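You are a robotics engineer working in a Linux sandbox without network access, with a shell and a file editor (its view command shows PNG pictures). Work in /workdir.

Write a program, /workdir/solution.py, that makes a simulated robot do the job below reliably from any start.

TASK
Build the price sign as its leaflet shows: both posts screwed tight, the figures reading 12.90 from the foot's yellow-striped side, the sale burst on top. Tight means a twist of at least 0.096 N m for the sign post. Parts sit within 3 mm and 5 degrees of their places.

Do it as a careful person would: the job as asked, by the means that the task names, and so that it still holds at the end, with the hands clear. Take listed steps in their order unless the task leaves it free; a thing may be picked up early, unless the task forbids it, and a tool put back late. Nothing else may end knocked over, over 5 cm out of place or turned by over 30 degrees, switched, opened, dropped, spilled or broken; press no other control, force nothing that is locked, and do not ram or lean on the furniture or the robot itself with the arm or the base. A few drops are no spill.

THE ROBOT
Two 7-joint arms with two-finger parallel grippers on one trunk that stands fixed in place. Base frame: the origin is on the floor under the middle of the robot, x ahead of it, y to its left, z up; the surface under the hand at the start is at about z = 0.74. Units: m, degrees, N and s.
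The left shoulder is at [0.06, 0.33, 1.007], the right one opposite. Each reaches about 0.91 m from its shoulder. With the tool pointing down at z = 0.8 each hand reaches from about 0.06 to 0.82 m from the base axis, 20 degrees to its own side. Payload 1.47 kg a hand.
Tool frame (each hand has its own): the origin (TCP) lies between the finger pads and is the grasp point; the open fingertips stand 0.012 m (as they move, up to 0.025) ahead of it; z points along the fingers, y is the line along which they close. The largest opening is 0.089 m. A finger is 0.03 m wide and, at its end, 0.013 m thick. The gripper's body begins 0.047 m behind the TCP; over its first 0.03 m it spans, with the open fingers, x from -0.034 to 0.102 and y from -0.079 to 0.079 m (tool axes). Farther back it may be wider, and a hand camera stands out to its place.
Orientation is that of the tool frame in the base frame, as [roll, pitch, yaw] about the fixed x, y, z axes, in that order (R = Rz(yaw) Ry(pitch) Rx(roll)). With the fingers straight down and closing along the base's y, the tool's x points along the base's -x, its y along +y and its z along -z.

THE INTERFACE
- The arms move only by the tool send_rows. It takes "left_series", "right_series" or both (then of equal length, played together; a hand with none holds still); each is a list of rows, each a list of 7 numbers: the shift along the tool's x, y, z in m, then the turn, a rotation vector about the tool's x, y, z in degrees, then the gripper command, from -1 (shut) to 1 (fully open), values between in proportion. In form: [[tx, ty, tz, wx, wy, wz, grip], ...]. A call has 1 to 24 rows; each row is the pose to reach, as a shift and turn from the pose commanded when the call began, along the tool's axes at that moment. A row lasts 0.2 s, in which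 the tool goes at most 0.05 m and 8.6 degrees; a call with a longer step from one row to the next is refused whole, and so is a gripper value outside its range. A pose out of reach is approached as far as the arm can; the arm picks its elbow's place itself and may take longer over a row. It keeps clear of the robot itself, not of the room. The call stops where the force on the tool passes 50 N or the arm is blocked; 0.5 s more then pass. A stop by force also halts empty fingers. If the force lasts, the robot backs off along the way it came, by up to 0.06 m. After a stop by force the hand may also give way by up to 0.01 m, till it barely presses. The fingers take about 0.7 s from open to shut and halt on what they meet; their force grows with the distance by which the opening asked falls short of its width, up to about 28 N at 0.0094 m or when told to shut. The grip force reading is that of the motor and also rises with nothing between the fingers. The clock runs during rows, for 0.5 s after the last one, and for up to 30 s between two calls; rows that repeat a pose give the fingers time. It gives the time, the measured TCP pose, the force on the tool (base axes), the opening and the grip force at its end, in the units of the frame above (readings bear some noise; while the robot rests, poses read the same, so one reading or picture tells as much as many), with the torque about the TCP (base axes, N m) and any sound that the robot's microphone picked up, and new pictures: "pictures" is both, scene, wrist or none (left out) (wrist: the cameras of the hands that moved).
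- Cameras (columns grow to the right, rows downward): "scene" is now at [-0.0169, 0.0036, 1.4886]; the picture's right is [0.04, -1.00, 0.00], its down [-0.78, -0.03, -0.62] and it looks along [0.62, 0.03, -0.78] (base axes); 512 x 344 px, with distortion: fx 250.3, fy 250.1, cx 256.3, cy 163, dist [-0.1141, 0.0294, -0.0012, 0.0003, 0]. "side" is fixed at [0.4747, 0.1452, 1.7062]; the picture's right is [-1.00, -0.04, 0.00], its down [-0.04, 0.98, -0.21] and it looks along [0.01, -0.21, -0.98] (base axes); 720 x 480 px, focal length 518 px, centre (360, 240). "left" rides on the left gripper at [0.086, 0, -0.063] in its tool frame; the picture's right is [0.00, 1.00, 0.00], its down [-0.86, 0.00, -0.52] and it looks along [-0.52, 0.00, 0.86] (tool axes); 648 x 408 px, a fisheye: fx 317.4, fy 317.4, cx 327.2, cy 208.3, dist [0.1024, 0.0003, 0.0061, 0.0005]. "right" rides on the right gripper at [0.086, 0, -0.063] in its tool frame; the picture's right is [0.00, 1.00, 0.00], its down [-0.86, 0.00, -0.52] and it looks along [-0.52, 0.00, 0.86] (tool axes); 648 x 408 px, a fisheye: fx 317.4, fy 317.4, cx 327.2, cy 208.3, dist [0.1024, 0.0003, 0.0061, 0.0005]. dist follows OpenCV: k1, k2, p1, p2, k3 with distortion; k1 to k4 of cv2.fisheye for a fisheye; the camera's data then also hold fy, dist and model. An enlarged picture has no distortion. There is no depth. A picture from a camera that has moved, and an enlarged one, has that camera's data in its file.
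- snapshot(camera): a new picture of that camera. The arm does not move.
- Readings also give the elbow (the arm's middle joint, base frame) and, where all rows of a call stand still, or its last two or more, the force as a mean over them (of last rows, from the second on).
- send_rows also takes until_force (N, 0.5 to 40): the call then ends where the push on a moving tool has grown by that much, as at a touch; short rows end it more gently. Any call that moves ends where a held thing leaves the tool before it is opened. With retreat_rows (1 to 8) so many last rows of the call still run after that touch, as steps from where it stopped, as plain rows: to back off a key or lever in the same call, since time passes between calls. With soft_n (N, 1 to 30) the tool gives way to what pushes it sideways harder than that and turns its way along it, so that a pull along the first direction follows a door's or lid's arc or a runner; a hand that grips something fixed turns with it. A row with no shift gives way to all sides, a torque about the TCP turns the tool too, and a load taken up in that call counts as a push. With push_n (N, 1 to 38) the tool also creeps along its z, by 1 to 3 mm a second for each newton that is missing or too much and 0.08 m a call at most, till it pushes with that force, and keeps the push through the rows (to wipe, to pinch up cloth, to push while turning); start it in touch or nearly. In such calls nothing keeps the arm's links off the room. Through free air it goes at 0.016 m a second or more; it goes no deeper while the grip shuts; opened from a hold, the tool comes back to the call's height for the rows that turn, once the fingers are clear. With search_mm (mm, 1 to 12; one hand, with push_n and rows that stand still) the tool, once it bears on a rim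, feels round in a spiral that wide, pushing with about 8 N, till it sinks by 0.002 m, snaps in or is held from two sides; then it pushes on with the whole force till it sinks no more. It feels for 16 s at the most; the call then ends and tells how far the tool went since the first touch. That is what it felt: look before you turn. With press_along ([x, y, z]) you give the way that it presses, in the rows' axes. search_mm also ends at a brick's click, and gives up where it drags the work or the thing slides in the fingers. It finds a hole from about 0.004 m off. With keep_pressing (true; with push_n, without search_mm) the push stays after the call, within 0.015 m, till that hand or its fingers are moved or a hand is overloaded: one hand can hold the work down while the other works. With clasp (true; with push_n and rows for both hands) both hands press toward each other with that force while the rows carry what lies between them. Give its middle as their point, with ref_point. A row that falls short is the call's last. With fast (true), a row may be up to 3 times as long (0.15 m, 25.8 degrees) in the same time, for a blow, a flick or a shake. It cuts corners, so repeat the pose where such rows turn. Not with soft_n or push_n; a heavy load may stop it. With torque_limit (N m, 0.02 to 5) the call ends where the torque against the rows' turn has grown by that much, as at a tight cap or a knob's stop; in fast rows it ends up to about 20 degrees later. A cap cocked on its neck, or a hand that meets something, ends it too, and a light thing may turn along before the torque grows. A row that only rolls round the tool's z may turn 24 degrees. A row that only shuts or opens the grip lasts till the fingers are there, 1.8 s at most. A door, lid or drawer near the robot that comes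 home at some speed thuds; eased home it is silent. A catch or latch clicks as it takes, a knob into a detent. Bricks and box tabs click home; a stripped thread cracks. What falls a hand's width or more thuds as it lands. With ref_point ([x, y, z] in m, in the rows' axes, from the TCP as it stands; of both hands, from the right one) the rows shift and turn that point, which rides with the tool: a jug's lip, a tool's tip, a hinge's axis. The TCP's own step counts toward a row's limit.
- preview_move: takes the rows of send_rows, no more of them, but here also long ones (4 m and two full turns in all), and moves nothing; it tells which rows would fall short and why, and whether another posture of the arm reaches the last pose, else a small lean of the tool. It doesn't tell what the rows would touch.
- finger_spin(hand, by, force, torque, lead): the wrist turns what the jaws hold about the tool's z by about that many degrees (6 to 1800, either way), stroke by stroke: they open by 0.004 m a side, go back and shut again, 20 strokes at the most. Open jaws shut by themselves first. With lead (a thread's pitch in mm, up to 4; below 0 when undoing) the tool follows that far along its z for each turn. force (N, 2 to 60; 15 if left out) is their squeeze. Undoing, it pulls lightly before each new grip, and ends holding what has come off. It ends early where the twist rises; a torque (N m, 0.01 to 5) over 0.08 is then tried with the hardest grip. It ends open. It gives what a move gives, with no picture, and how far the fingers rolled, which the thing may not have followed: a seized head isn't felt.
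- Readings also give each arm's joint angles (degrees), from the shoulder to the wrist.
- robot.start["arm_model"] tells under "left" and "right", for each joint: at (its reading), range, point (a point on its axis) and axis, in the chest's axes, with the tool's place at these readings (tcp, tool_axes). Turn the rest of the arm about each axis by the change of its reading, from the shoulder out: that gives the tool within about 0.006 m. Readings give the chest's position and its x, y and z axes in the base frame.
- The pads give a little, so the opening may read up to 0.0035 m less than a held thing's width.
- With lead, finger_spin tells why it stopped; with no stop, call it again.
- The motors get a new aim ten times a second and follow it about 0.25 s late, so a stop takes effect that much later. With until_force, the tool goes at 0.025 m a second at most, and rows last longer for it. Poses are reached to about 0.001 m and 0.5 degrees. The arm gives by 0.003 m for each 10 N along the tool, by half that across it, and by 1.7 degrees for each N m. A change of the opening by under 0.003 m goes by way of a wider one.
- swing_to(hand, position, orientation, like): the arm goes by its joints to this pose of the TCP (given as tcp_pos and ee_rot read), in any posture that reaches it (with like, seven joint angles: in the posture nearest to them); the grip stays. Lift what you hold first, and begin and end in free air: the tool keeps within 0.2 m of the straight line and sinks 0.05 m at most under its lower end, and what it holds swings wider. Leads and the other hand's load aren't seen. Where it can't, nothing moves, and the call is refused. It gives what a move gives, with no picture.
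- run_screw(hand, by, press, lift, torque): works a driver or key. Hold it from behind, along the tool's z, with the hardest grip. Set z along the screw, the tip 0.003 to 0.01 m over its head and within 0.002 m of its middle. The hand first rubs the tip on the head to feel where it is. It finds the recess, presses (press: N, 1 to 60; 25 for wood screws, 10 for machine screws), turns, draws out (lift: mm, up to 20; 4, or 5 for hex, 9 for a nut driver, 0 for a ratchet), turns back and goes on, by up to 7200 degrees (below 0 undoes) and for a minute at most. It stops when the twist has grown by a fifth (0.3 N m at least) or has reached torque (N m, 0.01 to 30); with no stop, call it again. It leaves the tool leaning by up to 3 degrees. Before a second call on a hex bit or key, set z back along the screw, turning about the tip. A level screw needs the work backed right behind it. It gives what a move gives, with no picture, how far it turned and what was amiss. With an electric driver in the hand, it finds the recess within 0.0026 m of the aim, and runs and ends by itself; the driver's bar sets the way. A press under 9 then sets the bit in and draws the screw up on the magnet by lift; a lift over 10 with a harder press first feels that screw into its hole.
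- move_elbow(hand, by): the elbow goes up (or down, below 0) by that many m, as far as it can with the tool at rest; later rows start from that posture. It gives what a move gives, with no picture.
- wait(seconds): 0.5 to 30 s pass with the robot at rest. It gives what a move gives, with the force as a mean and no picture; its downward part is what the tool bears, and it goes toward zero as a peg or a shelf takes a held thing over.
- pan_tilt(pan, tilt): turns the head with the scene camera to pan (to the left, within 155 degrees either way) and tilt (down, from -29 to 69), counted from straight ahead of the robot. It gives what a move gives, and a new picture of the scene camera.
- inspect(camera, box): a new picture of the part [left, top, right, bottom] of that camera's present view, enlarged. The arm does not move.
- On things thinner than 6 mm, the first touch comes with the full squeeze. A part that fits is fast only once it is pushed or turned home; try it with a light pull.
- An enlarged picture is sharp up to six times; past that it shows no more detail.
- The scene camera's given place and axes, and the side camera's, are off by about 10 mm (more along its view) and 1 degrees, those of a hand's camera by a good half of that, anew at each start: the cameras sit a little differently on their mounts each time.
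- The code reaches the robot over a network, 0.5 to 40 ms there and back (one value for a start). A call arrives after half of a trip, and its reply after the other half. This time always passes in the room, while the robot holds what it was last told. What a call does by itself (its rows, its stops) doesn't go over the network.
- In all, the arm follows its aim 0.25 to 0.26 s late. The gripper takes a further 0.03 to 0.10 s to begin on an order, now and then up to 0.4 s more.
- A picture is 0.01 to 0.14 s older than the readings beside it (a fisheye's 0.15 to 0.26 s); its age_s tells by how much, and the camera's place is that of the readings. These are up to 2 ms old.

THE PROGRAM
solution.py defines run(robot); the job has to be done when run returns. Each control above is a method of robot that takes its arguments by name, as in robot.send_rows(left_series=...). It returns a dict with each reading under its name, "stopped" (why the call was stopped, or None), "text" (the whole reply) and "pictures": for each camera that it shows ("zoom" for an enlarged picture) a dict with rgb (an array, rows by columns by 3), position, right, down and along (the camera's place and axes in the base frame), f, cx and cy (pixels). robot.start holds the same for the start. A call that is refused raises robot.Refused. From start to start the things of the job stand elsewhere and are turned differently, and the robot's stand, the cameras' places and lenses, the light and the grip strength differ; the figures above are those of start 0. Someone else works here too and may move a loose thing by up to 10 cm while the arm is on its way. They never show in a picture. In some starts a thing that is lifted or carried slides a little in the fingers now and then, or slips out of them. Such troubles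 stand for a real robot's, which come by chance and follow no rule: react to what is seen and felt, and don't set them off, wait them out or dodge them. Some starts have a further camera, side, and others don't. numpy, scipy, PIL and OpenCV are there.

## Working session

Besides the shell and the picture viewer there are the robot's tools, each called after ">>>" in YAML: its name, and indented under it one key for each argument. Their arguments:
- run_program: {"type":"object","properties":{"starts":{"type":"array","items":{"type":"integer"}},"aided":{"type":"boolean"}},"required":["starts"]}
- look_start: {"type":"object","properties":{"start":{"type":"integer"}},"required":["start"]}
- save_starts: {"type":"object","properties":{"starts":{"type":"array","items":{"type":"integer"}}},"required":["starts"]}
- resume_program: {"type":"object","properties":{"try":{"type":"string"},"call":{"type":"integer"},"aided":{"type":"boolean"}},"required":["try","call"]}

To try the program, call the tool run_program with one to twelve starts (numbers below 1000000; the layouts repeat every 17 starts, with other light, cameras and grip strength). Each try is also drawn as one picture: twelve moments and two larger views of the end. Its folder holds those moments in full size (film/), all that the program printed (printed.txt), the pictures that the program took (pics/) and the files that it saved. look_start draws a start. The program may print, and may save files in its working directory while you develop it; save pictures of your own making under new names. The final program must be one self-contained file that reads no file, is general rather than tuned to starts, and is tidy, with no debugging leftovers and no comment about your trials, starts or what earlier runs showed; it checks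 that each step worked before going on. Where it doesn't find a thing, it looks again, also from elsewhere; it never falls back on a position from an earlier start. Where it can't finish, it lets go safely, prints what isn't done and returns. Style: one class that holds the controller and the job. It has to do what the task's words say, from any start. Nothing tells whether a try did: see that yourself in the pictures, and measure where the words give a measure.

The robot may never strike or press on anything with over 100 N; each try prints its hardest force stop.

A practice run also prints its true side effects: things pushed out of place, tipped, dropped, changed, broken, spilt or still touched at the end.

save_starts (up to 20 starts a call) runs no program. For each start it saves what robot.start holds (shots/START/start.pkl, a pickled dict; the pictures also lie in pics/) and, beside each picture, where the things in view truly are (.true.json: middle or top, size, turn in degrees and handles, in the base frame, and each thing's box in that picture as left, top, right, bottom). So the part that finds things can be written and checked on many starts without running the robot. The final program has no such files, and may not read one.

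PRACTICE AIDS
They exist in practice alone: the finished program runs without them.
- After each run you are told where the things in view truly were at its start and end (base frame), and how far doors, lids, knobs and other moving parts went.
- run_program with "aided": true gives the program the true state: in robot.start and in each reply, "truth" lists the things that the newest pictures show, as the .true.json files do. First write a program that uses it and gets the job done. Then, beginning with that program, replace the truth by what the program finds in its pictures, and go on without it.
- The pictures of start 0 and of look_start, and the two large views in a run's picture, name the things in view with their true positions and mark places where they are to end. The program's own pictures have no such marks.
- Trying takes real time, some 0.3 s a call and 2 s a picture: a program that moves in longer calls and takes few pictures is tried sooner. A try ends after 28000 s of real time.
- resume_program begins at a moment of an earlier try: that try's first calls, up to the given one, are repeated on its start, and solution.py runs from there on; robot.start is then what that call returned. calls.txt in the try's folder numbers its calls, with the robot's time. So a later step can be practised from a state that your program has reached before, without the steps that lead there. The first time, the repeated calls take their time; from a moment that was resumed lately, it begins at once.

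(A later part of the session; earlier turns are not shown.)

```bash
cd /workdir && cat job.py
```

```text
from eye import *


class Job(Eyes):
    # Planning

    def bare(self, points):
        """Which points lie over the table's plain wood, or over a part that stood on it at the start."""
        disc = cv2.getStructuringElement(cv2.MORPH_ELLIPSE, (21, 21))
        wood = cv2.morphologyEx(self.overview.tints["wood"], cv2.MORPH_CLOSE, disc)
        ground = points * (1, 1, 0) + (0, 0, TABLE)
        wooden = sample(wood, project(self.overview, ground)).reshape(points.shape[:-1]) > 0.5
        return wooden & (self.outside(ground) < 0.068)

    def table_rests(self, part, attitude, count):
        """Poses in which the part has room on the bare table, mostly near by."""
        margin = 0.028 if is_upright(attitude) else 0.008
        spots = np.array([(x, y, TABLE) for x, y in product(np.arange(0.3, 0.8, 0.02), np.arange(-0.36, 0.37, 0.02))])
        spots = spots[(self.distances(spots, [part], table=False) > margin + 0.01) & self.bare(spots)]
        ways = np.array([turn(z=yaw_of(self.rack.pose) + a) @ attitude for a in range(0, 360, 30)])
        poses = np.array([shift(*spot) @ ways for spot in spots]).reshape(-1, 4, 4)
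        points = apply_each(poses, part.kind.marks)
        outward = points - points.mean(1, keepdims=True)
        fringe = points + 0.7 * margin * outward / np.linalg.norm(outward[..., :2] + 1e-9, axis=2, keepdims=True)
        poses = poses[(self.distances(points, [part], table=False).min(1) > margin) & self.bare(fringe).all(1)]
        order = spacing(poses, part.pose) + np.random.default_rng(0).exponential(1.5, len(poses))
        return list(poses[order.argsort()[:count]])

    def rests(self, part):
        """Places where the part can be put down in order to take it anew, and whether each is a socket."""
        kind = part.kind
        berths = [berth @ turn(z=a) for berth in self.berths(part) for a in (kind.turns if kind is POST else (0, 180))]
        if kind is POST and self.load and self.load.misfits:
            berths = []
        ways = [kind.attitudes[0]] if kind in (RAIL, POST) else []
        if not is_upright(part.pose):
            ways += [kind.attitudes[1] @ turn(z=a) for a in (0, 180)]
        loose = [pose for way in ways
                 for pose in self.table_rests(part, way, 150 if kind is RAIL and is_upright(way) else 36)]
        return [(pose, True) for pose in berths] + [(pose, False) for pose in loose]

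    def grasp_costs(self, part, poses, grasps):
        """Cost, by pose of the part, hand and grasp, of holding it there and of lifting it clear."""
        tools = np.array(poses)[:, None] @ np.array([grasp.pose for grasp in grasps])
        costs = np.full((len(poses), len(HANDS), len(grasps)), np.inf)
        lost, part.lost = part.lost, True
        styles = [(grasp.opening, grasp.firm) for grasp in grasps]
        for (index, hand), (opening, firm) in product(enumerate(HANDS), set(styles)):
            chosen = np.array([style == (opening, firm) for style in styles]) & (tools[..., 2, 2] < -0.1)
            for rise in (0, part.kind.depth + HOVER):
                if chosen.any():
                    cost = self.strain(hand, shift(z=rise) @ tools[chosen], opening, margin=0 if firm else -0.0015)
                    costs[:, index][chosen] = cost + (costs[:, index][chosen] if rise else 0)
                    chosen[chosen] = np.isfinite(cost)
        part.lost = lost
        return costs + 4 * (1 - np.abs(tools[:, None, :, 2, 2])) + [0 if grasp.firm else 3 for grasp in grasps]

    def plan(self, part, relay=True, aside=False):
        """The cheapest first move towards the part's seat: straight there, or to a rest on the way."""
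        kind = part.kind
        grasps = kind.grasps + ([Record(**vars(self.load), pose=self.load.grasp)] if self.load else [])
        takes = [part.pose]
        if kind is RAIL and is_upright(part.pose):
            takes += [part.pose @ shift(z=0.03) @ turn(x=a) @ shift(z=-0.028) for a in (-16, -8, 8, 16)]
        if kind is BURST and is_upright(part.pose):
            takes += [shift(*part.pose[:3, 3]) @ turn(z=yaw_of(part.pose)) @ turn(x=a * kind.play) for a in (-1, 0, 1)]
        take = self.grasp_costs(part, takes, grasps)
        take[1:] += 3
        if self.load:
            take[:] = np.inf
            take[0, HANDS.index(self.hand), -1] = 0
        goals = [(self.seat_of(part) @ turn(z=a), True) for a in kind.turns]
        costs = self.grasp_costs(part, [pose for pose, _ in goals], grasps)
        costs[..., [not grasp.firm for grasp in grasps]] = np.inf
        onward = costs.min(0)
        final = not aside and np.isfinite(take.min(0) + onward).any()
        if not final and relay and (goals := self.rests(part) or goals):
            poses = np.array([pose for pose, _ in goals])
            holding = self.grasp_costs(part, poses, grasps) + 2 * spacing(poses, part.pose)[:, None, None]
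            holding[[not socket for _, socket in goals]] += 1
            if self.load:
                onward[:, -1] = np.inf
            else:
                holding[alike(poses, part.pose, 0.015)] = np.inf
            for _ in range(3):
                costs = holding + (holding + onward).min((1, 2), keepdims=True) + 5
                onward = np.minimum(onward, costs.min(0))
        total = costs + take.min(0)
        goal, hand, grasp = np.unravel_index(total.argmin(), total.shape)
        return Record(cost=total.min(), hand=HANDS[hand], grasp=grasps[grasp], final=final, onward=onward,
                      take=inverse(part.pose) @ takes[take[:, hand, grasp].argmin()],
                      goal=goals[goal][0], socket=goals[goal][1])

    def slides(self, part):
        """Poses to which a lying part can be slid straight, on what it lies on or down from that to the table."""
        marks = apply(part.pose, np.vstack([part.kind.weight, part.kind.marks]))
        marks[:, 2] = np.maximum(marks[:, 2], middle_of(part)[2] + 0.001)
        least = min(0.002, self.distances(marks, [part], table=False).min() - 0.001)
        for heading in range(0, 360, 15):
            for length in np.arange(0.015, 0.16, 0.015):
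                way = turn(z=heading)[:3, 0] * length
                if self.distances(marks + way, [part], table=False).min() < least:
                    break
                pose, ground = shift(*way) @ part.pose, (marks + way) * (1, 1, 0) + (0, 0, TABLE + 0.003)
                borne = self.distances(ground, [part], table=False) == 0
                if borne[0]:
                    yield pose
                elif not borne.any() and self.bare(ground).all():
                    yield set_on(part.kind, laid_level(part.kind, pose), TABLE)

    def bearing_point(self, part, heading, lead):
        """Where the fingertips move a lying part: on it, that far ahead of its centre; without a lead, behind it."""
        kind, centre = part.kind, apply(part.pose, part.kind.weight)
        half_height = np.min(np.ptp(kind.corners, axis=0) / (2 * np.abs(part.pose[2, :3]) + 1e-9))
        if lead is not None:
            return centre + heading * lead * kind.face + (0, 0, half_height)
        marks = apply(part.pose, kind.marks) - centre
        in_line = marks[np.abs(np.cross(marks, heading)[:, 2]) < 0.014]
        return centre + heading * (np.min(in_line @ heading, initial=0) - 0.012) + (0, 0, 0.002 - half_height)

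    def best_slide(self, part, onward):
        """A way to slide the part with the shut fingertips to where it can be taken, or at least has more room."""
        kind, poses = part.kind, np.array(list(self.slides(part)))
        if not len(poses):
            return None
        points = poses[:, :3, :3] @ kind.weight + poses[:, :3, 3]
        ways = (points - apply(part.pose, kind.weight)) * (1, 1, 0)
        takes = self.grasp_costs(part, poses, kind.grasps) + onward
        choices = np.isfinite(takes).sum((1, 2))
        costs = np.minimum(takes.min((1, 2)), 60) + 12 / (0.5 + choices) + 15 * np.linalg.norm(ways, axis=1)
        costs -= 60 * np.minimum(0.1, self.distances(points + (0, 0, 0.06), [part], table=False))
        futile = [move for move in self.past_slides if np.linalg.norm(move.start - middle_of(part)) < 0.006]
        for lead, way in product((None, 0, 0.5, 1), ways[costs.argsort()[:max(30, np.count_nonzero(choices))]]):
            if any(move.lead == lead and unit(move.way) @ unit(way) > 0.9 for move in futile):
                continue
            presses = shift(*self.bearing_point(part, unit(way), lead)) @ PRESSES
            way = way + 0.01 * (lead is None) * unit(way)
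            stages = [(presses, None if lead is None else part), (presses @ shift(z=-0.04), None)]
            stages += [(shift(*way * share) @ presses, part) for share in (1, 0.7, 0.4, 0.2)]
            strains = np.tile(3 * presses[:, 2, 2], (len(HANDS), 1))
            for (hand, strain), (stage, target) in product(zip(HANDS, strains), stages):
                if (open_to := np.isfinite(strain)).any():
                    strain[open_to] += self.strain(hand, stage[open_to], 0, target)
            if np.isfinite(strains).any():
                hand, press = np.unravel_index(strains.argmin(), strains.shape)
                return Record(hand=HANDS[hand], press=presses[press], way=way, lead=lead, start=middle_of(part))
        return None

    def spin_pose(self, hand, post):
        """Where the hand has room to turn a quarter each way round the seated post, and at what cost."""
        poses = np.array([self.seat_of(post) @ pinch((0, 0, 0.024), a, 0) for a in range(0, 360, 10)])
        costs = self.strain(hand, poses, 0.03, post)
        windows = np.max([np.roll(costs, k) for k in range(-9, 10)], 0) + costs
        return windows.min(), poses[windows.argmin()]

    def hardship(self, foot_pose):
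        """How hard the posts and the burst would be to fit with the foot standing there."""
        before = [(thing, thing.pose) for thing in self.things]
        self.foot.pose = foot_pose
        cost = sum(min(self.spin_pose(hand, post)[0] for hand in HANDS) for post in self.posts)
        for part in self.steps[:-1]:
            part.pose = self.seat_of(part)
        self.burst.pose = shift(x=0.005) @ self.burst.pose
        if np.isfinite(cost):
            cost += self.plan(self.burst, relay=False).cost
        for thing, pose in before:
            thing.pose = pose
        return cost

    def stretch(self, foot_pose):
        """The larger of the studs' distances from the nearer shoulder."""
        shoulders = np.array([arm.points[0][:2] for arm in self.arms.values()])
        return max(np.linalg.norm(apply(foot_pose, (x, 0, 0))[:2] - shoulders, axis=1).min() for x in STUDS)

    def pulls(self):
        """Ways to draw the foot along by a stud; it trails behind the hand like a cart."""
        rim = np.array([(x, y, 0.005) for x in np.linspace(-0.1, 0.1, 11) for y in np.linspace(-0.045, 0.045, 5)])

        def room(pose, *without):
            return self.distances(apply(pose, rim), (self.foot, *without), table=False).min()

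        least = min(0.012, room(self.foot.pose) - 0.001)
        for stud, heading in product(STUDS, range(0, 360, 15)):
            way, pose, blocked = turn(z=heading)[:3, 0], self.foot.pose, False
            grips = np.array([hand_pose((0, 0, 0), heading + side) for side in (-90, 90)])
            for length in np.arange(0.015, 0.14, 0.015):
                swerve = np.degrees(0.015 * (way @ pose[:3, 1]) / FOOT_TRAIL) * np.sign(stud)
                pose = shift(*way * 0.015) @ pose @ shift(x=stud) @ turn(z=swerve) @ shift(x=-stud)
                if room(pose, self.rail) < least:
                    break
                blocked = blocked or room(pose) < least
                cost = 10 * length + 1.5 * blocked + 200 * max(0, self.stretch(pose) - 0.68)
                yield Record(stud=(stud, 0, FOOT_TOP + FINGERTIP + 0.002), way=way * length, grips=grips, pose=pose,
                             blocked=blocked, cost=cost)

    def best_pull(self):
        found = []
        for pull in sorted(self.pulls(), key=lambda pull: pull.cost):
            grips = shift(*apply(self.foot.pose, pull.stud)) @ pull.grips
            ends = shift(*pull.way) @ grips
            costs = np.array([self.strain(hand, grips, 0.03) + self.strain(hand, ends, 0.008, self.foot)
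                              for hand in HANDS])
            if np.isfinite(costs).any():
                hand, side = np.unravel_index(costs.argmin(), costs.shape)
                pull.hand, pull.grip = HANDS[hand], pull.grips[side]
                pull.cost += min(20, self.hardship(pull.pose))
                found.append(pull)
                if len(found) == 24:
                    break
        return min(found, key=lambda pull: pull.cost, default=None)

    # Handling the parts

    def grip(self, thing, grasp_at, width, opening):
        """Comes down on the thing and shuts the fingers on it; grasp_at gives the tool's pose as the thing stands."""
        self.jaws(opening)
        self.reach(shift(z=0.035) @ grasp_at() @ shift(z=-0.02))
        if thing in (self.foot, self.rail):
            self.confirm(thing)
        goal = grasp_at()
        self.settle(shift(z=0.01) @ goal @ shift(z=-0.02))
        if self.line(goal, 0.005, until_force=4):
            self.rise(0.001)
        else:
            self.settle(goal)
        if gap(self.tool(), goal)[0] > 0.005 or abs(self.jaws(0) - width) > 0.003:
            self.shunned[self.hand].append((goal, 1.5))
            raise Mishap(f"the fingers missed the {thing.kind.name}")

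    def withdraw(self):
        """Takes the open fingers back off the part and up."""
        self.line(self.tool() @ shift(z=-0.02), 0.01)
        self.rise(0.04)

    def take(self, part, move):
        grasp = move.grasp
        self.grip(part, lambda: part.pose @ move.take @ grasp.pose, grasp.width, grasp.opening)
        self.load = Record(part=part, grasp=grasp.pose, first=grasp.pose, width=grasp.width, opening=grasp.opening,
                           firm=grasp.firm, misfits=0)
        if part.kind in (TILE, BURST):
            self.straighten(part)
        self.rise(part.kind.depth + HOVER)

    def straighten(self, part):
        """Sets the held part straight if it is cocked in a socket, where it would jam when pulled."""
        for place, flip in product(self.sockets(part), part.kind.flips):
            step = inverse(place) @ part.pose @ flip
            inside = np.hypot(*step[:2, 3]) < 0.01 and -0.005 < step[2, 3] < part.kind.depth
            if inside and 4 < np.linalg.norm(turn_of(step)) < 40:
                self.line(shift(z=max(0, step[2, 3])) @ place @ flip @ self.load.grasp, 0.002)
                self.log("  STRAIGHTENED", step[:3, 3] * 1000, turn_of(step), self.reading("wrist_force"))

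    def lower(self, part, move, place):
        """Lowers the held part into the place, feeling round if it meets the rim; returns whether it is in."""
        goal = place @ self.load.grasp
        depth = part.kind.depth if move.socket else 0
        above, below = shift(z=depth + 0.003) @ goal, shift(z=-0.025) @ goal
        if not self.line(above, 0.005, until_force=3):
            self.settle(above)
            self.line(below, 0.002, until_force=3)
        if not move.socket:
            return True
        bottom = goal[2, 3] + THREAD * (part.kind is POST and move.final)
        entered = bottom + 0.003 if part.kind is RAIL else above[2, 3] - 0.006
        if bottom + 0.002 < self.tool()[2, 3] < above[2, 3] + 0.001:
            self.line(below, 0.002, until_force=4)
        height = self.tool()[2, 3]
        if height > above[2, 3] + 0.001:
            self.load.grasp = shift(z=height - above[2, 3] + 0.003) @ self.load.grasp
            self.load.misfits += 2 * (part.kind is POST)
        elif height > entered:
            stopped = self.rows([self.tool()] * 2, push_n=6, search_mm=4, press_along=(-self.tool()[2, :3]).tolist())
            return self.tool()[2, 3] < entered or part.kind is not RAIL and "sank" in (stopped or "")
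        return height < entered

    def put(self, part, move):
        """Carries the held part to the move's goal and lets go of it there, if it goes in."""
        load, place = self.load, move.goal
        turned = inverse(self.seat_of(part)) @ place @ turn(z=(0, 0.7, -0.7)[load.misfits % 3])
        hover = shift(z=part.kind.depth + HOVER)
        self.reach(shift(z=0.025 * (part.kind is POST and load.firm)) @ hover @ place @ load.grasp)
        if move.final:
            self.confirm(self.foot)
            if part.base is self.rail:
                self.glance(self.rail)
            place = self.seat_of(part) @ turned
        if part.kind is not POST:
            self.gauge()
        self.settle(hover @ place @ load.grasp)
        if part.kind in (TILE, BURST) and load.firm and (load.misfits or gap(load.grasp, load.first)[0] > 0.007):
            self.gauge_from_side()
            self.settle(hover @ place @ load.grasp)
        if not self.lower(part, move, place) and load.misfits < 5:
            load.misfits += 1
            return self.rise(part.kind.depth + HOVER)
        part.pose, self.load = place, None
        self.jaws(min(load.opening, load.width + 0.012))
        if part.kind is POST and move.final:
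            self.screw(part)
        self.withdraw()

    def screw(self, post):
        """Turns the post, which stands between the open fingers, till it is tight."""
        pose = self.spin_pose(self.hand, post)[1]
        pose[:2, 3] = self.tool()[:2, 3]
        if self.swing(shift(z=self.tool()[2, 3] - pose[2, 3]) @ pose):
            self.settle(pose)
        for _ in range(2):
            stopped = self.call("finger_spin", hand=self.hand, by=1440, lead=1.25, torque=0.14)["stopped"]
            post.tight = "torque" in (stopped or "")
            if post.tight:
                break
        self.jaws(0.036)

    def tighten(self, post):
        """Screws in a post that stands loose on its stud."""
        self.use(min(HANDS, key=lambda hand: self.spin_pose(hand, post)[0]))
        self.grip(post, lambda: self.spin_pose(self.hand, post)[1], 0.02, 0.036)
        self.jaws(0.032)
        self.screw(post)
        self.withdraw()

    def slide(self, part, onward):
        """Slides a lying part that the fingers cannot take to a better place."""
        move = None if self.load or is_upright(part.pose) else self.best_slide(part, onward)
        if move is None:
            raise Unfinished(f"the {part.kind.name} cannot be brought to its place")
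        self.use(move.hand)
        self.jaws(0)
        self.reach(move.press @ shift(z=-0.04))
        self.settle(move.press @ shift(z=-0.012))
        touched = self.line(shift(z=-0.006) @ move.press, 0.002, until_force=2)
        self.past_slides.append(move)
        if move.lead is None:
            self.rise(0.001 if touched else 0.006)
            self.line(shift(*move.way) @ self.tool(), 0.005, until_force=8)
        elif touched:
            path = between(self.tool(), shift(*move.way) @ self.tool(), 0.007)
            self.rows(path, push_n=3, press_along=(-self.tool()[2, :3]).tolist())
        part.pose = shift(*move.way * (0.8 if move.lead is None else 0.4)) @ part.pose
        self.rise(0.004)
        self.withdraw()

    def at_seat(self, part):
        flips = [UPRIGHT] if part.kind is TILE else [UPRIGHT, shift(z=THREAD)] if part.kind is POST else part.kind.flips
        return any(sits(part.kind, part.pose, self.seat_of(part) @ flip) for flip in flips)

    def check(self, part):
        """Measures the part and notes whether it is in its place in the sign."""
        self.locate(part)
        borne = part.tight if part.kind is POST else part is self.rail or self.rail.placed
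        part.placed = borne and self.at_seat(part)
        if part.placed and part is self.rail and part.pose[:3, 0] @ self.foot.pose[:3, 0] < 0:
            part.pose = part.pose @ turn(z=180)
        return part.placed

    def advance(self, part, aside=False):
        """Moves the part into its seat, or one step towards it."""
        if not self.load:
            if not part.lost:
                self.use(self.plan(part, aside=aside).hand)
            if self.check(part):
                return
        if not self.load and part.kind is POST and self.at_seat(part):
            self.tighten(part)
        else:
            move = self.plan(part, aside=aside)
            if np.isinf(move.cost):
                return self.slide(part, move.onward)
            self.use(move.hand)
            if not self.load:
                self.take(part, move)
            self.put(part, move)
            if self.load or not move.final:
                return
        if not self.check(part):
            raise Mishap(f"the {part.kind.name} is not in its place")

    def draw_foot_near(self):
        """Draws the foot a step towards the robot if the arms could not work on it; returns whether it may stay."""
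        if self.hardship(self.foot.pose) < 6 and self.stretch(self.foot.pose) < 0.7:
            return True
        pull = self.best_pull()
        if pull is None:
            return True
        if pull.blocked:
            self.things.append(Record(kind=FOOT, pose=pull.pose, lost=False))
            try:
                self.advance(self.rail, aside=True)
            finally:
                self.things.pop()
            return False
        self.use(pull.hand)
        self.grip(self.foot, lambda: shift(*apply(self.foot.pose, pull.stud)) @ pull.grip, 0.008, 0.024)
        self.line(shift(*pull.way) @ self.tool(), 0.006)
        self.jaws(0.03)
        self.withdraw()
        self.foot.pose = pull.pose
        self.follow_foot()
        self.locate(self.foot)
        return False

    def review(self):
        """Measures the foot, and every part on the posts, anew."""
        before = self.foot.pose
        self.locate(self.foot)
        if not is_near(before, self.foot.pose, 0.01, 5) and not all(post.placed for post in self.posts):
            self.within_reach = False
        for part in self.steps[len(self.posts):]:
            if part.placed and not self.load:
                self.check(part)

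    def set_down(self):
        """Lowers whatever is between the fingers till it touches something, and lets go of it."""
        self.load = None
        if self.opening[self.hand] == 0 and self.reading("gripper_width") > 0.003:
            self.line(shift(z=-0.2) @ self.tool(), 0.005, until_force=2)
        self.jaws(self.reading("gripper_width") + 0.014)
        if self.tool()[2, 3] < TABLE + 0.25:
            self.withdraw()

    def recover(self):
        """After a mishap: gets the hand clear and sees how the sign stands."""
        if self.load:
            self.rise(0.03)
        else:
            self.set_down()
        for part in self.steps:
            if part.lost:
                self.locate(part)
        self.review()

    def get_ready(self):
        """Surveys the table, with the head turned another way each time that this fails."""
        for pan in (0, 12, -12, 6, -6):
            with suppress(Mishap, Unfinished, self.robot.Refused):
                return self.survey(pan)
        raise Unfinished("the things on the table cannot be made out")

    def lay_out(self):
        """Gives each part its seat, and lists the parts in the leaflet's order."""
        figures = [self.tiles[figure] for figure in SOCKETS]
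        for post, x in zip(self.posts, STUDS):
            post.base, post.seat, post.tight = self.foot, shift(x, 0, FOOT_TOP), False
        self.rail.base, self.rail.seat = self.foot, shift(z=FOOT_TOP + POST_BODY)
        for part, x in zip(figures + [self.burst], [*SOCKETS.values(), 0]):
            part.base, part.seat = self.rail, shift(x, 0, SOCKET_FLOOR)
        self.steps = self.posts + [self.rail] + figures + [self.burst]

    def riders(self):
        """The parts that stand in the rail; they have to come out before it can be fitted anew."""
        return [part for part in self.steps if part.base is self.rail and is_upright(part.pose)
                and gap(part.pose, self.seat_of(part))[0] < 0.02]

    def work(self):
        """Does the next thing that is to do; returns whether the sign is finished."""
        part = next((part for part in self.steps if not part.placed), None)
        if self.load:
            held = self.load.part
            self.advance(held, aside=self.load.misfits >= 3 or held is not part or not self.within_reach)
        elif not self.within_reach:
            self.within_reach = self.draw_foot_near()
        elif part is self.rail and (riders := self.riders()):
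            self.advance(riders[0], aside=True)
        elif part:
            self.advance(part)
        else:
            self.review()
            return all(part.placed for part in self.steps)
        return False

    def build(self):
        """Works till the sign is finished, and starts afresh from what it sees after each mishap."""
        self.get_ready()
        self.lay_out()
        trouble = None
        for _ in range(70):
            try:
                if trouble:
                    self.recover()
                    trouble = None
                if self.work():
                    return
            except (Mishap, self.robot.Refused) as mishap:
                trouble = mishap
                self.log("MISHAP", mishap)
        raise Unfinished(trouble or "the parts do not stay in their places")

    def run(self):
        try:
            self.build()
            print("The sign is built.")
        except Unfinished as reason:
            missing = [f"tile {part.figure}" if part.kind is TILE else part.kind.name
                       for part in self.steps if not part.placed]
            print(f"Not done, because {reason}. Still to be fitted: {', '.join(missing) or 'everything'}.")
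            with suppress(self.robot.Refused):
                self.set_down()
        with suppress(Mishap, Unfinished, self.robot.Refused):
            self.park()
```

```bash
cd /workdir && cat eye.py
```

```text
from ctl import *


class Eyes(Controller):
    # Taking pictures

    def turn_head(self, pan, tilt):
        picture = self.call("pan_tilt", pan=pan, tilt=tilt)["pictures"]["scene"]
        axes = np.transpose([picture[axis] for axis in ("right", "down", "along")])
        self.head = shift(*picture["position"])
        self.head[:3, :3] = Rotation.from_matrix(axes).as_matrix()

    def robot_solids(self, hand, camera):
        """Solids that enclose what the camera can see of this arm."""
        fingers, body = hand_spheres(self.reading("gripper_width", hand))
        groups = [fingers[fingers[:, 1] * side > 0] for side in (-1, 1)]
        groups += [ball[None] for ball in body if camera != hand or ball[0] < 0.05]
        rays = np.array([ray for ray in product((-1, 0, 1), repeat=3) if any(ray)])
        rays = 1.15 * rays / np.linalg.norm(rays, axis=1, keepdims=True)
        solids = [apply(self.tool(hand), np.vstack([ball[:3] + ball[3] * rays for ball in group])) for group in groups]
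        if camera == "scene":
            joints = arm_chain(self.arms[hand], self.reading("joint angles", hand)[None])[0][0]
            solids += [np.vstack([joints[k] + 0.075 * rays for k in link]) for link in ((1, 3), (3, 5))]
        return solids

    def view(self, camera, point, radius):
        """An enlarged picture of what lies within the radius of the point."""
        pose = (self.head if camera == "scene" else self.tool(camera) @ HAND_CAMERA) @ self.mounts[camera]
        lens, local = self.lenses[camera], apply(inverse(pose), point)
        aside = np.hypot(*local[:2]) + 1e-9
        angle = np.arctan2(aside, local[2])
        half = max(45, lens.f * np.arctan(radius / np.linalg.norm(local)))
        pixel = np.clip(lens.centre + lens.f * angle * (1 + 0.15 * angle ** 2) * local[:2] / aside, 0, lens.size)
        box = [int(edge) for corner in (pixel - half, pixel + half) for edge in np.clip(corner, 0, lens.size)]
        picture = self.call("inspect", camera=camera, box=box)["pictures"]["zoom"]
        rgb = np.ascontiguousarray(picture["rgb"], np.uint8)
        centre = np.array([picture["cx"], picture["cy"]])
        view = Record(rgb=rgb, tints=tints(rgb), camera=pose, f=picture["f"], centre=centre)
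        solids = [solid for hand in HANDS if camera in ("scene", hand) for solid in self.robot_solids(hand, camera)]
        ahead = [project(view, solid) for solid in solids if apply(inverse(pose), solid)[:, 2].min() > 0.01]
        view.free = cv2.erode(~silhouette(rgb.shape[:2], ahead), np.ones((5, 5)), borderValue=0)
        return view

    def views_of(self, thing, count, distance=0.21, radius=None, taken=()):
        """Pictures of the thing by the working hand, from sides that differ from each other and from those taken."""
        point, views = middle_of(thing), []
        ways = np.array(list(product(range(0, 360, 20), (32, 47, 60, 72), (0, 0.07, 0.15))))
        poses = np.array([view_pose(point, azimuth, elevation, distance + extra) for azimuth, elevation, extra in ways])
        cameras = (poses @ HAND_CAMERA)[:, :3, 3]
        sights = unit(cameras - point)
        looks = looks_of(thing.kind, thing.pose)
        marks = apply(thing.pose, np.vstack([solid for solids in looks.values() for solid in solids]))
        openings = [self.reading("gripper_width")] + [FULL_OPENING] * (not self.load)
        costs = np.max([self.strain(self.hand, poses, width, margin=0.025, load=self.load) for width in openings], 0)
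        costs += 14 * ways[:, 2] + 0.7 * (ways[:, 1] < 40)
        if thing.kind in (TILE, BURST):
            costs += 1.5 * ramp(np.abs(sights @ thing.pose[:3, 1]), 0.35, 0.1)
        for index in np.flatnonzero(np.isfinite(costs)):
            costs[index] += 5 * hidden(cameras[index], marks, self.others(thing)).mean()
            if "pale" in looks:
                backdrop = marks - sights[index] * (marks[:, 2:] - TABLE) / sights[index, 2]
                costs[index] += 1.5 * hidden(cameras[index], backdrop, [self.leaflet]).mean()
        while len(views) < count and np.isfinite(costs).any():
            overlap = [3 * ramp(sights @ unit(view.camera[:3, 3] - point), 0.45, 1) ** 2 for view in [*taken, *views]]
            front = 1.5 * ramp(sights @ thing.pose[:3, 1], -0.5, -0.2) * (thing.kind is TILE and not overlap)
            turning = np.array([gap(self.tool(), pose)[1] for pose in poses]) / 400
            index = np.argmin(costs + sum(overlap) + front + turning)
            costs[index] = np.inf
            if self.travel(poses[index]):
                if self.opening[self.hand] < FULL_OPENING and not self.load:
                    self.jaws(FULL_OPENING)
                views.append(self.view(self.hand, point, radius or thing.kind.radius + 0.05))
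        return views

    # Finding things

    def guesses(self, views, thing, point, radius, step, count):
        """Likely poses of the thing within the radius of the point, with their scores, best first."""
        kind, found = thing.kind, []
        views = [without_lookalikes(view, kind, self.others(thing)) for view in views]
        pitch = min(15, np.degrees(6 * step / min(kind.radius, 0.25)))
        may_have_fallen = kind.grasps and self.steps
        for attitude, height in product(kind.attitudes, (0, 0.016)) if may_have_fallen else [(kind.attitudes[0], 0)]:
            yaws = [0] if kind is POST and is_upright(attitude) else np.arange(0, 360, pitch)
            poses = [shift(*point[:2], TABLE + height) @ turn(z=yaw) @ attitude for yaw in yaws]
            for _, pose in search(views, kind, poses, radius, step, count):
                spot = pose @ inverse(attitude)
                finer = [spot @ turn(z=a * pitch / 2) @ attitude for a in range(-3, 4)]
                found += search(views, kind, finer, 7 * step, 0.6 * step)
        return sorted(found, key=lambda guess: -guess[0])

    def spot(self, thing):
        """Takes the thing's place from the head's overview, or from a look to either side if that doesn't show it."""
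        thing.lost = True
        for pan in (0, 25, -25):
            point = np.array([0.55, pan / 100, TABLE])
            if pan:
                self.turn_head(pan, 48)
            view = self.view("scene", point, 0.6) if pan else self.overview
            score, thing.pose = self.guesses([view], thing, point, 0.45, 0.004, 3)[0]
            if score > 0.4:
                thing.lost = False
                return
        raise Mishap(f"the {thing.kind.name} is not to be seen")

    def patches(self, point):
        """Spots that cover the work area, the nearest to the point first."""
        spots = np.array([(x, y, TABLE) for x, y in product(np.arange(0.3, 1, 0.16), np.arange(-0.56, 0.6, 0.16))])
        spots = spots[self.outside(spots) < 0.12]
        return spots[np.argsort(np.linalg.norm(spots - point, axis=1))]

    def likely(self, thing, guesses, least, count):
        """The best of the guesses that lie in the work area, one for each spot."""
        chosen = []
        for score, pose in sorted(guesses, key=lambda guess: -guess[0]):
            middle = apply(pose, thing.kind.middle)
            apart = all(np.linalg.norm(middle - other) > 0.035 for other, _ in chosen)
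            if score > least and apart and self.outside(middle) < 0.15:
                chosen.append((middle, pose))
        return [pose for _, pose in chosen[:count]]

    def head_guesses(self, thing, spots, count):
        """Likely poses of the thing in close looks that the head takes at these spots."""
        self.park()
        self.turn_head(0, 48)
        guesses = []
        for spot in spots:
            guesses += self.guesses([self.view("scene", spot, thing.kind.radius + 0.15)], thing, spot, 0.11, 0.0025, 2)
        yield from self.likely(thing, guesses, 0.3, count)

    def hand_guesses(self, thing, spots):
        """Likely poses of the thing in pictures that the hands take of these spots."""
        for spot in spots:
            self.use(self.nearer_hand(spot))
            views = self.views_of(Record(kind=RAIL, pose=shift(*spot)), 2, 0.3, 0.2)
            guesses = [guess for view in views for guess in self.guesses([view], thing, spot, 0.13, 0.0025, 1)]
            yield from self.likely(thing, guesses, 0.35, 2)

    def remount(self, camera, views, marks, spread, reaches, mount_spread):
        """Corrects the camera's place on its mount till its views fit the things."""
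        move = adjust(views, marks, self.others(), spread, reaches, mount_spread=mount_spread)
        self.mounts[camera] = self.mounts[camera] @ move

    def calibrate(self, hand):
        """Finds how the hand's camera sits on its mount, from pictures of the foot, the rail and the rack."""
        self.use(hand)
        marks, views = [self.foot, self.rail, self.rack], []
        looks = (self.rack, 3, 0.22), (self.rail, 1, 0.3), (self.foot, 1, 0.32), (self.foot, 2, 0.23)
        for thing, count, distance in looks:
            views += self.views_of(thing, count, distance, 0.65 * distance, views[-1:])
        before = self.foot.pose[:3, 3] + self.rail.pose[:3, 3]
        self.remount(hand, views, marks[:2], ON_TABLE, (80, 80, 60, 40, 24), (7, 7, 7, 0.4, 0.4, 0.4))
        self.rack.pose = shift(*(self.foot.pose[:3, 3] + self.rail.pose[:3, 3] - before) / 2) @ self.rack.pose
        self.remount(hand, views, marks, ON_TABLE, (30, 20, 12, 6, 3, 3), (7, 7, 7, 1, 1, 1))
        if min(agreement(views, thing, self.others())[0] for thing in marks) < 0.5:
            self.mounts[hand] = np.eye(4)
            raise Mishap("the pictures of the table disagree")
        return views

    def read_rack(self, views):
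        """The pose of each figure's tile in the rack; a tile that the views don't show well gets a closer look."""
        def scores(poses):
            return np.array([[legibility(views, pose, figure, self.others()) for pose in poses] for figure in STROKES])

        sides = [[self.rack.pose @ flip @ shift(x, 0, HOLDER_FLOOR) for x in RACK_SLOTS] for flip in RACK.flips]
        poses = max(sides, key=lambda poses: scores(poses).max(0).sum())
        for pose, score in zip(poses, scores(poses).max(0)):
            if score < 0.7:
                self.use(self.nearer_hand(pose[:3, 3]))
                views = views + self.views_of(Record(kind=TILE, pose=pose), 1)
        table = scores(poses)
        rows, columns = linear_sum_assignment(-table)
        if min(score for figure, score in zip(STROKES, table[rows, columns]) if figure in SOCKETS) < 0.55:
            raise Mishap("the figures cannot be read")
        return {figure: poses[column] for figure, column in zip(STROKES, columns)}

    def survey(self, pan=0):
        """Finds all things on the table and calibrates the three cameras on them."""
        def thing(kind, pose=None, **traits):
            self.things.append(Record(kind=kind, pose=pose, lost=pose is None, placed=False, doubt=None, **traits))
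            return self.things[-1]

        for hand in HANDS:
            self.hand = hand
            self.park()
        self.things = []
        self.turn_head(pan, 48)
        self.overview = self.view("scene", (0.55, 0, TABLE), 0.6)
        self.leaflet, self.rack, self.foot, self.rail = map(thing, (LEAFLET, FULL_RACK, FOOT, RAIL))
        self.stand, self.holder = thing(FULL_STAND), thing(FULL_HOLDER)
        for found in self.things[:-1]:
            self.spot(found)
        self.holder.pose = self.rack.pose
        self.holder.pose = next(self.head_guesses(self.holder, self.patches(middle_of(self.rack)), 1), self.rack.pose)
        self.holder.lost = False
        views = [view for hand in HANDS[::-1] for view in self.calibrate(hand)]
        marks = [self.foot, self.rail, self.rack]
        for chosen, reaches in ((marks[:2], (24, 16, 10)), (marks, (6, 4, 3))):
            self.remount("scene", [self.overview], chosen, (0,) * 6, reaches, (7, 7, 12, 1, 1, 1))
        self.spot(self.leaflet)
        adjust([self.overview], [self.leaflet], self.others(), ON_TABLE, (4, 3))
        self.spot(self.stand)
        self.holder.lost = True
        for found in (self.holder, self.stand):
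            self.locate(found)
        self.stand.pose = shift(*self.stand.pose[:2, 3], TABLE) @ turn(z=yaw_of(self.stand.pose))
        self.park()
        self.turn_head(0, 48)
        views += [self.view("scene", apply(self.rack.pose, (x, 0, 0.04)), 0.12) for x in (-0.1, 0.1)]
        self.tiles = {figure: thing(TILE, pose, figure=figure) for figure, pose in self.read_rack(views).items()}
        self.posts = [thing(POST, self.holder.pose @ shift(x, 0, HOLDER_FLOOR)) for x in PEGS]
        self.burst = thing(BURST, self.stand.pose @ shift(z=HOLDER_FLOOR))
        self.rack.kind, self.holder.kind, self.stand.kind = RACK, HOLDER, STAND

    def seat_of(self, part):
        return part.base.pose @ part.seat

    def follow_foot(self):
        """Has the fitted parts go where the foot now is."""
        for part in self.steps:
            part.pose = self.seat_of(part) if part.placed else part.pose

    def berths(self, part):
        """The free places of the part's holder."""
        holder, places = {TILE.name: (self.rack, RACK_SLOTS), POST.name: (self.holder, PEGS),
                          BURST.name: (self.stand, [0])}.get(part.kind.name, (self.rack, []))
        spots = [holder.pose @ shift(x, 0, HOLDER_FLOOR) for x in places]
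        return [spot for spot in spots if all(np.linalg.norm(middle_of(other) - apply(spot, other.kind.middle)) > 0.02
                                              for other in self.others(part) if other.kind is part.kind)]

    def sockets(self, part):
        """All places that hold the part upright: in its holder, and in the sign as far as that is built."""
        like = [step for step in self.steps if step.kind is part.kind and (step is part or not step.placed)]
        seats = [self.seat_of(step) for step in like if step.base is self.foot or step.base.placed]
        return self.berths(part) + seats + [shift(z=THREAD) @ seat for seat in seats if part.kind is POST]

    def fit(self, views, thing, start, reaches):
        """The thing's outline fitted to the views from this pose, and set into the socket or on the level it is at."""
        kind, others, trial = thing.kind, self.others(thing), Record(kind=thing.kind, pose=start)

        def rated(trial, favour=0.0):
            twin = any(np.linalg.norm(middle_of(other) - middle_of(trial)) < 0.012
                       for other in others if other.kind is kind)
            trial.share, trial.evidence = (0, -np.inf) if twin else agreement(views, trial, others, favour)
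            return trial

        def socketed(pose):
            places = [place @ flip for place, flip in product(self.sockets(thing), kind.flips)]
            places = [place for place in places if sits(kind, pose, place)]
            if not places:
                return None
            held = Record(kind=kind, pose=min(places, key=lambda place: np.linalg.norm(place[:3, 3] - pose[:3, 3])))
            adjust(views, [held], others, (2, 2, 0, kind.play, 0, kind is RAIL), (12, 8, 4, 3), held.pose)
            return rated(held, 0.1)

        if not kind.grasps:
            adjust(views, [trial], others, (25, 25, 0, kind.play, 0, 4), reaches, start)
            return rated(trial)
        standing_post = kind is POST and is_upright(start)
        adjust(views, [trial], others, ANYHOW[:3] + (0,) * 3 if standing_post else ANYHOW, reaches)
        if kind is POST:
            trial.pose = unrolled(trial.pose)
        if held := socketed(trial.pose):
            return held
        if (level := levelled(kind, trial.pose)) is not None:
            trial.pose = level
            adjust(views, [trial], others, (3, 3, 0, 0, 0, 0 if standing_post else 3), (4, 3))
        return max(filter(None, (rated(trial), socketed(start))), key=lambda trial: trial.evidence)

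    def best_fit(self, views, thing, starts):
        trials = [self.fit(views, thing, start, (36, 24, 16, 10, 6, 3)) for start in starts]
        return max(trials, key=lambda trial: trial.evidence)

    def accept(self, views, thing, pose):
        """Takes over the measured pose; a tile's figure tells which way round it is, and whether it is another tile."""
        found = thing
        if thing.kind is TILE:
            readings = list(product(self.tiles.values(), TILE.flips))
            scores = [legibility(views, pose @ flip, tile.figure, self.others(thing))
                      + 0.35 * (tile is thing) + 0.02 * (flip is TILE.flips[0]) for tile, flip in readings]
            found, flip = readings[np.argmax(scores)]
            pose = pose @ flip
        if found is not thing:
            thing.pose, thing.lost, found.placed = found.pose, True, False
        found.pose, found.lost = pose, False
        if thing is self.foot:
            self.follow_foot()

    def examine(self, thing):
        """Measures the thing from close by; False if it isn't near where it was thought to be."""
        views = self.views_of(thing, 2)
        if len(views) < 2 and not self.load:
            self.use(other_hand(self.hand))
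            views += self.views_of(thing, 2 - len(views), taken=views)
        if not views:
            return False
        best = self.fit(views, thing, thing.pose, (24, 12, 6, 3))
        if best.share < 0.6 or thing.lost or gap(best.pose, thing.pose)[0] > 0.004:
            views += self.views_of(thing, 1, 0.24, thing.kind.radius + 0.09, views)
            point = middle_of(thing)
            starts = [thing.pose, best.pose]
            starts += [pose for _, pose in self.guesses(views, thing, point, 0.08, 0.002, 2)[:6]]
            starts += [place for place in self.sockets(thing) if np.linalg.norm(place[:3, 3] - point) < 0.15]
            best = self.best_fit(views, thing, starts)
            if best.share < 0.7 and thing.kind.grasps:
                pivot = shift(*thing.kind.middle)
                tipped = [pose @ pivot @ tip @ inverse(pivot) for pose, tip in product((best.pose, thing.pose), TIPS)]
                best = max(best, self.best_fit(views, thing, tipped), key=lambda trial: trial.evidence)
        if best.share < thing.kind.least_share:
            return False
        self.accept(views, thing, best.pose)
        return not thing.lost

    def locate(self, thing):
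        """Measures the thing; if it isn't where it was, looks for it with the head and then with the hands."""
        if not thing.lost and self.examine(thing):
            return
        thing.lost, thing.placed = True, False
        last, spots = thing.pose, self.patches(middle_of(thing))
        for guesses in (self.head_guesses(thing, spots, 2), [last], self.hand_guesses(thing, spots)):
            for guess in guesses:
                thing.pose = guess
                if self.examine(thing):
                    return
        raise Unfinished(f"the {thing.kind.name} cannot be found")

    def glance(self, thing):
        """Refines the thing's place by a picture from where the hand is; returns how well that bears the place out."""
        view = self.view(self.hand, middle_of(thing), thing.kind.radius + 0.04)
        trial, others = Record(kind=thing.kind, pose=thing.pose), self.others(thing)
        adjust([view], [trial], others, (1, 1, 0, 0, 0, 0.5) if thing.placed else (4, 4, 0, 0, 0, 2))
        share = agreement([view], trial, others)[0] * (gap(trial.pose, thing.pose)[0] < 0.004)
        if share > 0.62:
            self.accept([view], thing, trial.pose)
        return share

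    def confirm(self, thing):
        """Checks that the thing has stayed put; a poor picture will do if a closer look has borne out one like it."""
        pose, doubt = thing.pose, thing.doubt
        least = 0.6 * doubt.share if doubt and gap(doubt.pose, pose)[0] < 0.004 else 0.62
        share = self.glance(thing)
        thing.doubt = Record(pose=pose, share=share) if share < least else None
        if thing.doubt:
            raise Mishap(f"the {thing.kind.name} is not where it was")

    def fit_grasp(self, views, others, grasp, angles, spread):
        """Fits the held part to the views, slid and turned in the fingers from that grasp; returns whether it fits."""
        load, tool, trials = self.load, self.tool(), []
        kind = load.part.kind
        views = [without_lookalikes(view, kind, others) for view in views]
        pads = tool @ shift(z=FINGERTIP - 0.01) @ turn(y=np.degrees(np.arctan2(-tool[2, 0], -tool[2, 2])))
        for slide, angle in product(np.arange(0, 0.038, 0.004), angles):
            swivel = pads @ turn(y=angle) @ inverse(pads)
            trial = Record(kind=kind, pose=swivel @ shift(z=-slide) @ tool @ inverse(grasp))
            adjust(views, [trial], others, spread, pivot=pads)
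            trial.share, trial.evidence = agreement(views, trial, others)
            trials.append(trial)
        most = max(trial.evidence for trial in trials)
        best = next(trial for trial in trials if trial.evidence >= most - 0.08 * abs(most) - 1)
        if best.share > 0.5:
            fitted = inverse(best.pose) @ tool
            load.grasp = fitted @ shift(y=(inverse(fitted) @ grasp)[1, 3])
        return best.share > 0.5

    def gauge(self):
        """Measures, with the holding hand's camera, how far the held part has slid between the fingers."""
        load, part = self.load, self.load.part
        view = self.view(self.hand, middle_of(part), part.kind.radius + 0.04)
        angles, swivel = ((0,), 0.1) if load.firm and part.kind is not RAIL else ((0, -8, 8), 5)
        return self.fit_grasp([view], self.others(part), load.grasp, angles, (0.3, 0.7, 2, 0, swivel, 0))

    def arm_in_the_way(self):
        """The working hand and its forearm, as a thing that the other hand has to look and move round."""
        joints = arm_chain(self.arms[self.hand], self.reading("joint angles")[None])[0][0]
        forearm = apply(inverse(self.tool()), np.linspace(joints[3], joints[5], 6))
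        solids = SHUT_HAND + [block(0.1, 0.1, -0.05, 0.05) + point for point in forearm]
        return Record(kind=kind_of("arm", solids, {}), pose=self.tool(), lost=False)

    def gauge_from_side(self):
        """Has the other hand's camera measure how the held part has slid and turned, as only its flat side shows."""
        load, holder = self.load, self.hand
        self.things.append(self.arm_in_the_way())
        others = self.others(load.part)
        self.load, self.hand = None, other_hand(holder)
        try:
            views = self.views_of(load.part, 2, radius=load.part.kind.radius + 0.06)
            self.park()
        finally:
            self.load, self.hand = load, holder
            self.things.pop()
        return bool(views) and self.fit_grasp(views, others, load.first, (0, -8, 8, -16, 16), (2, 0.5, 2, 0, 4, 0))
```

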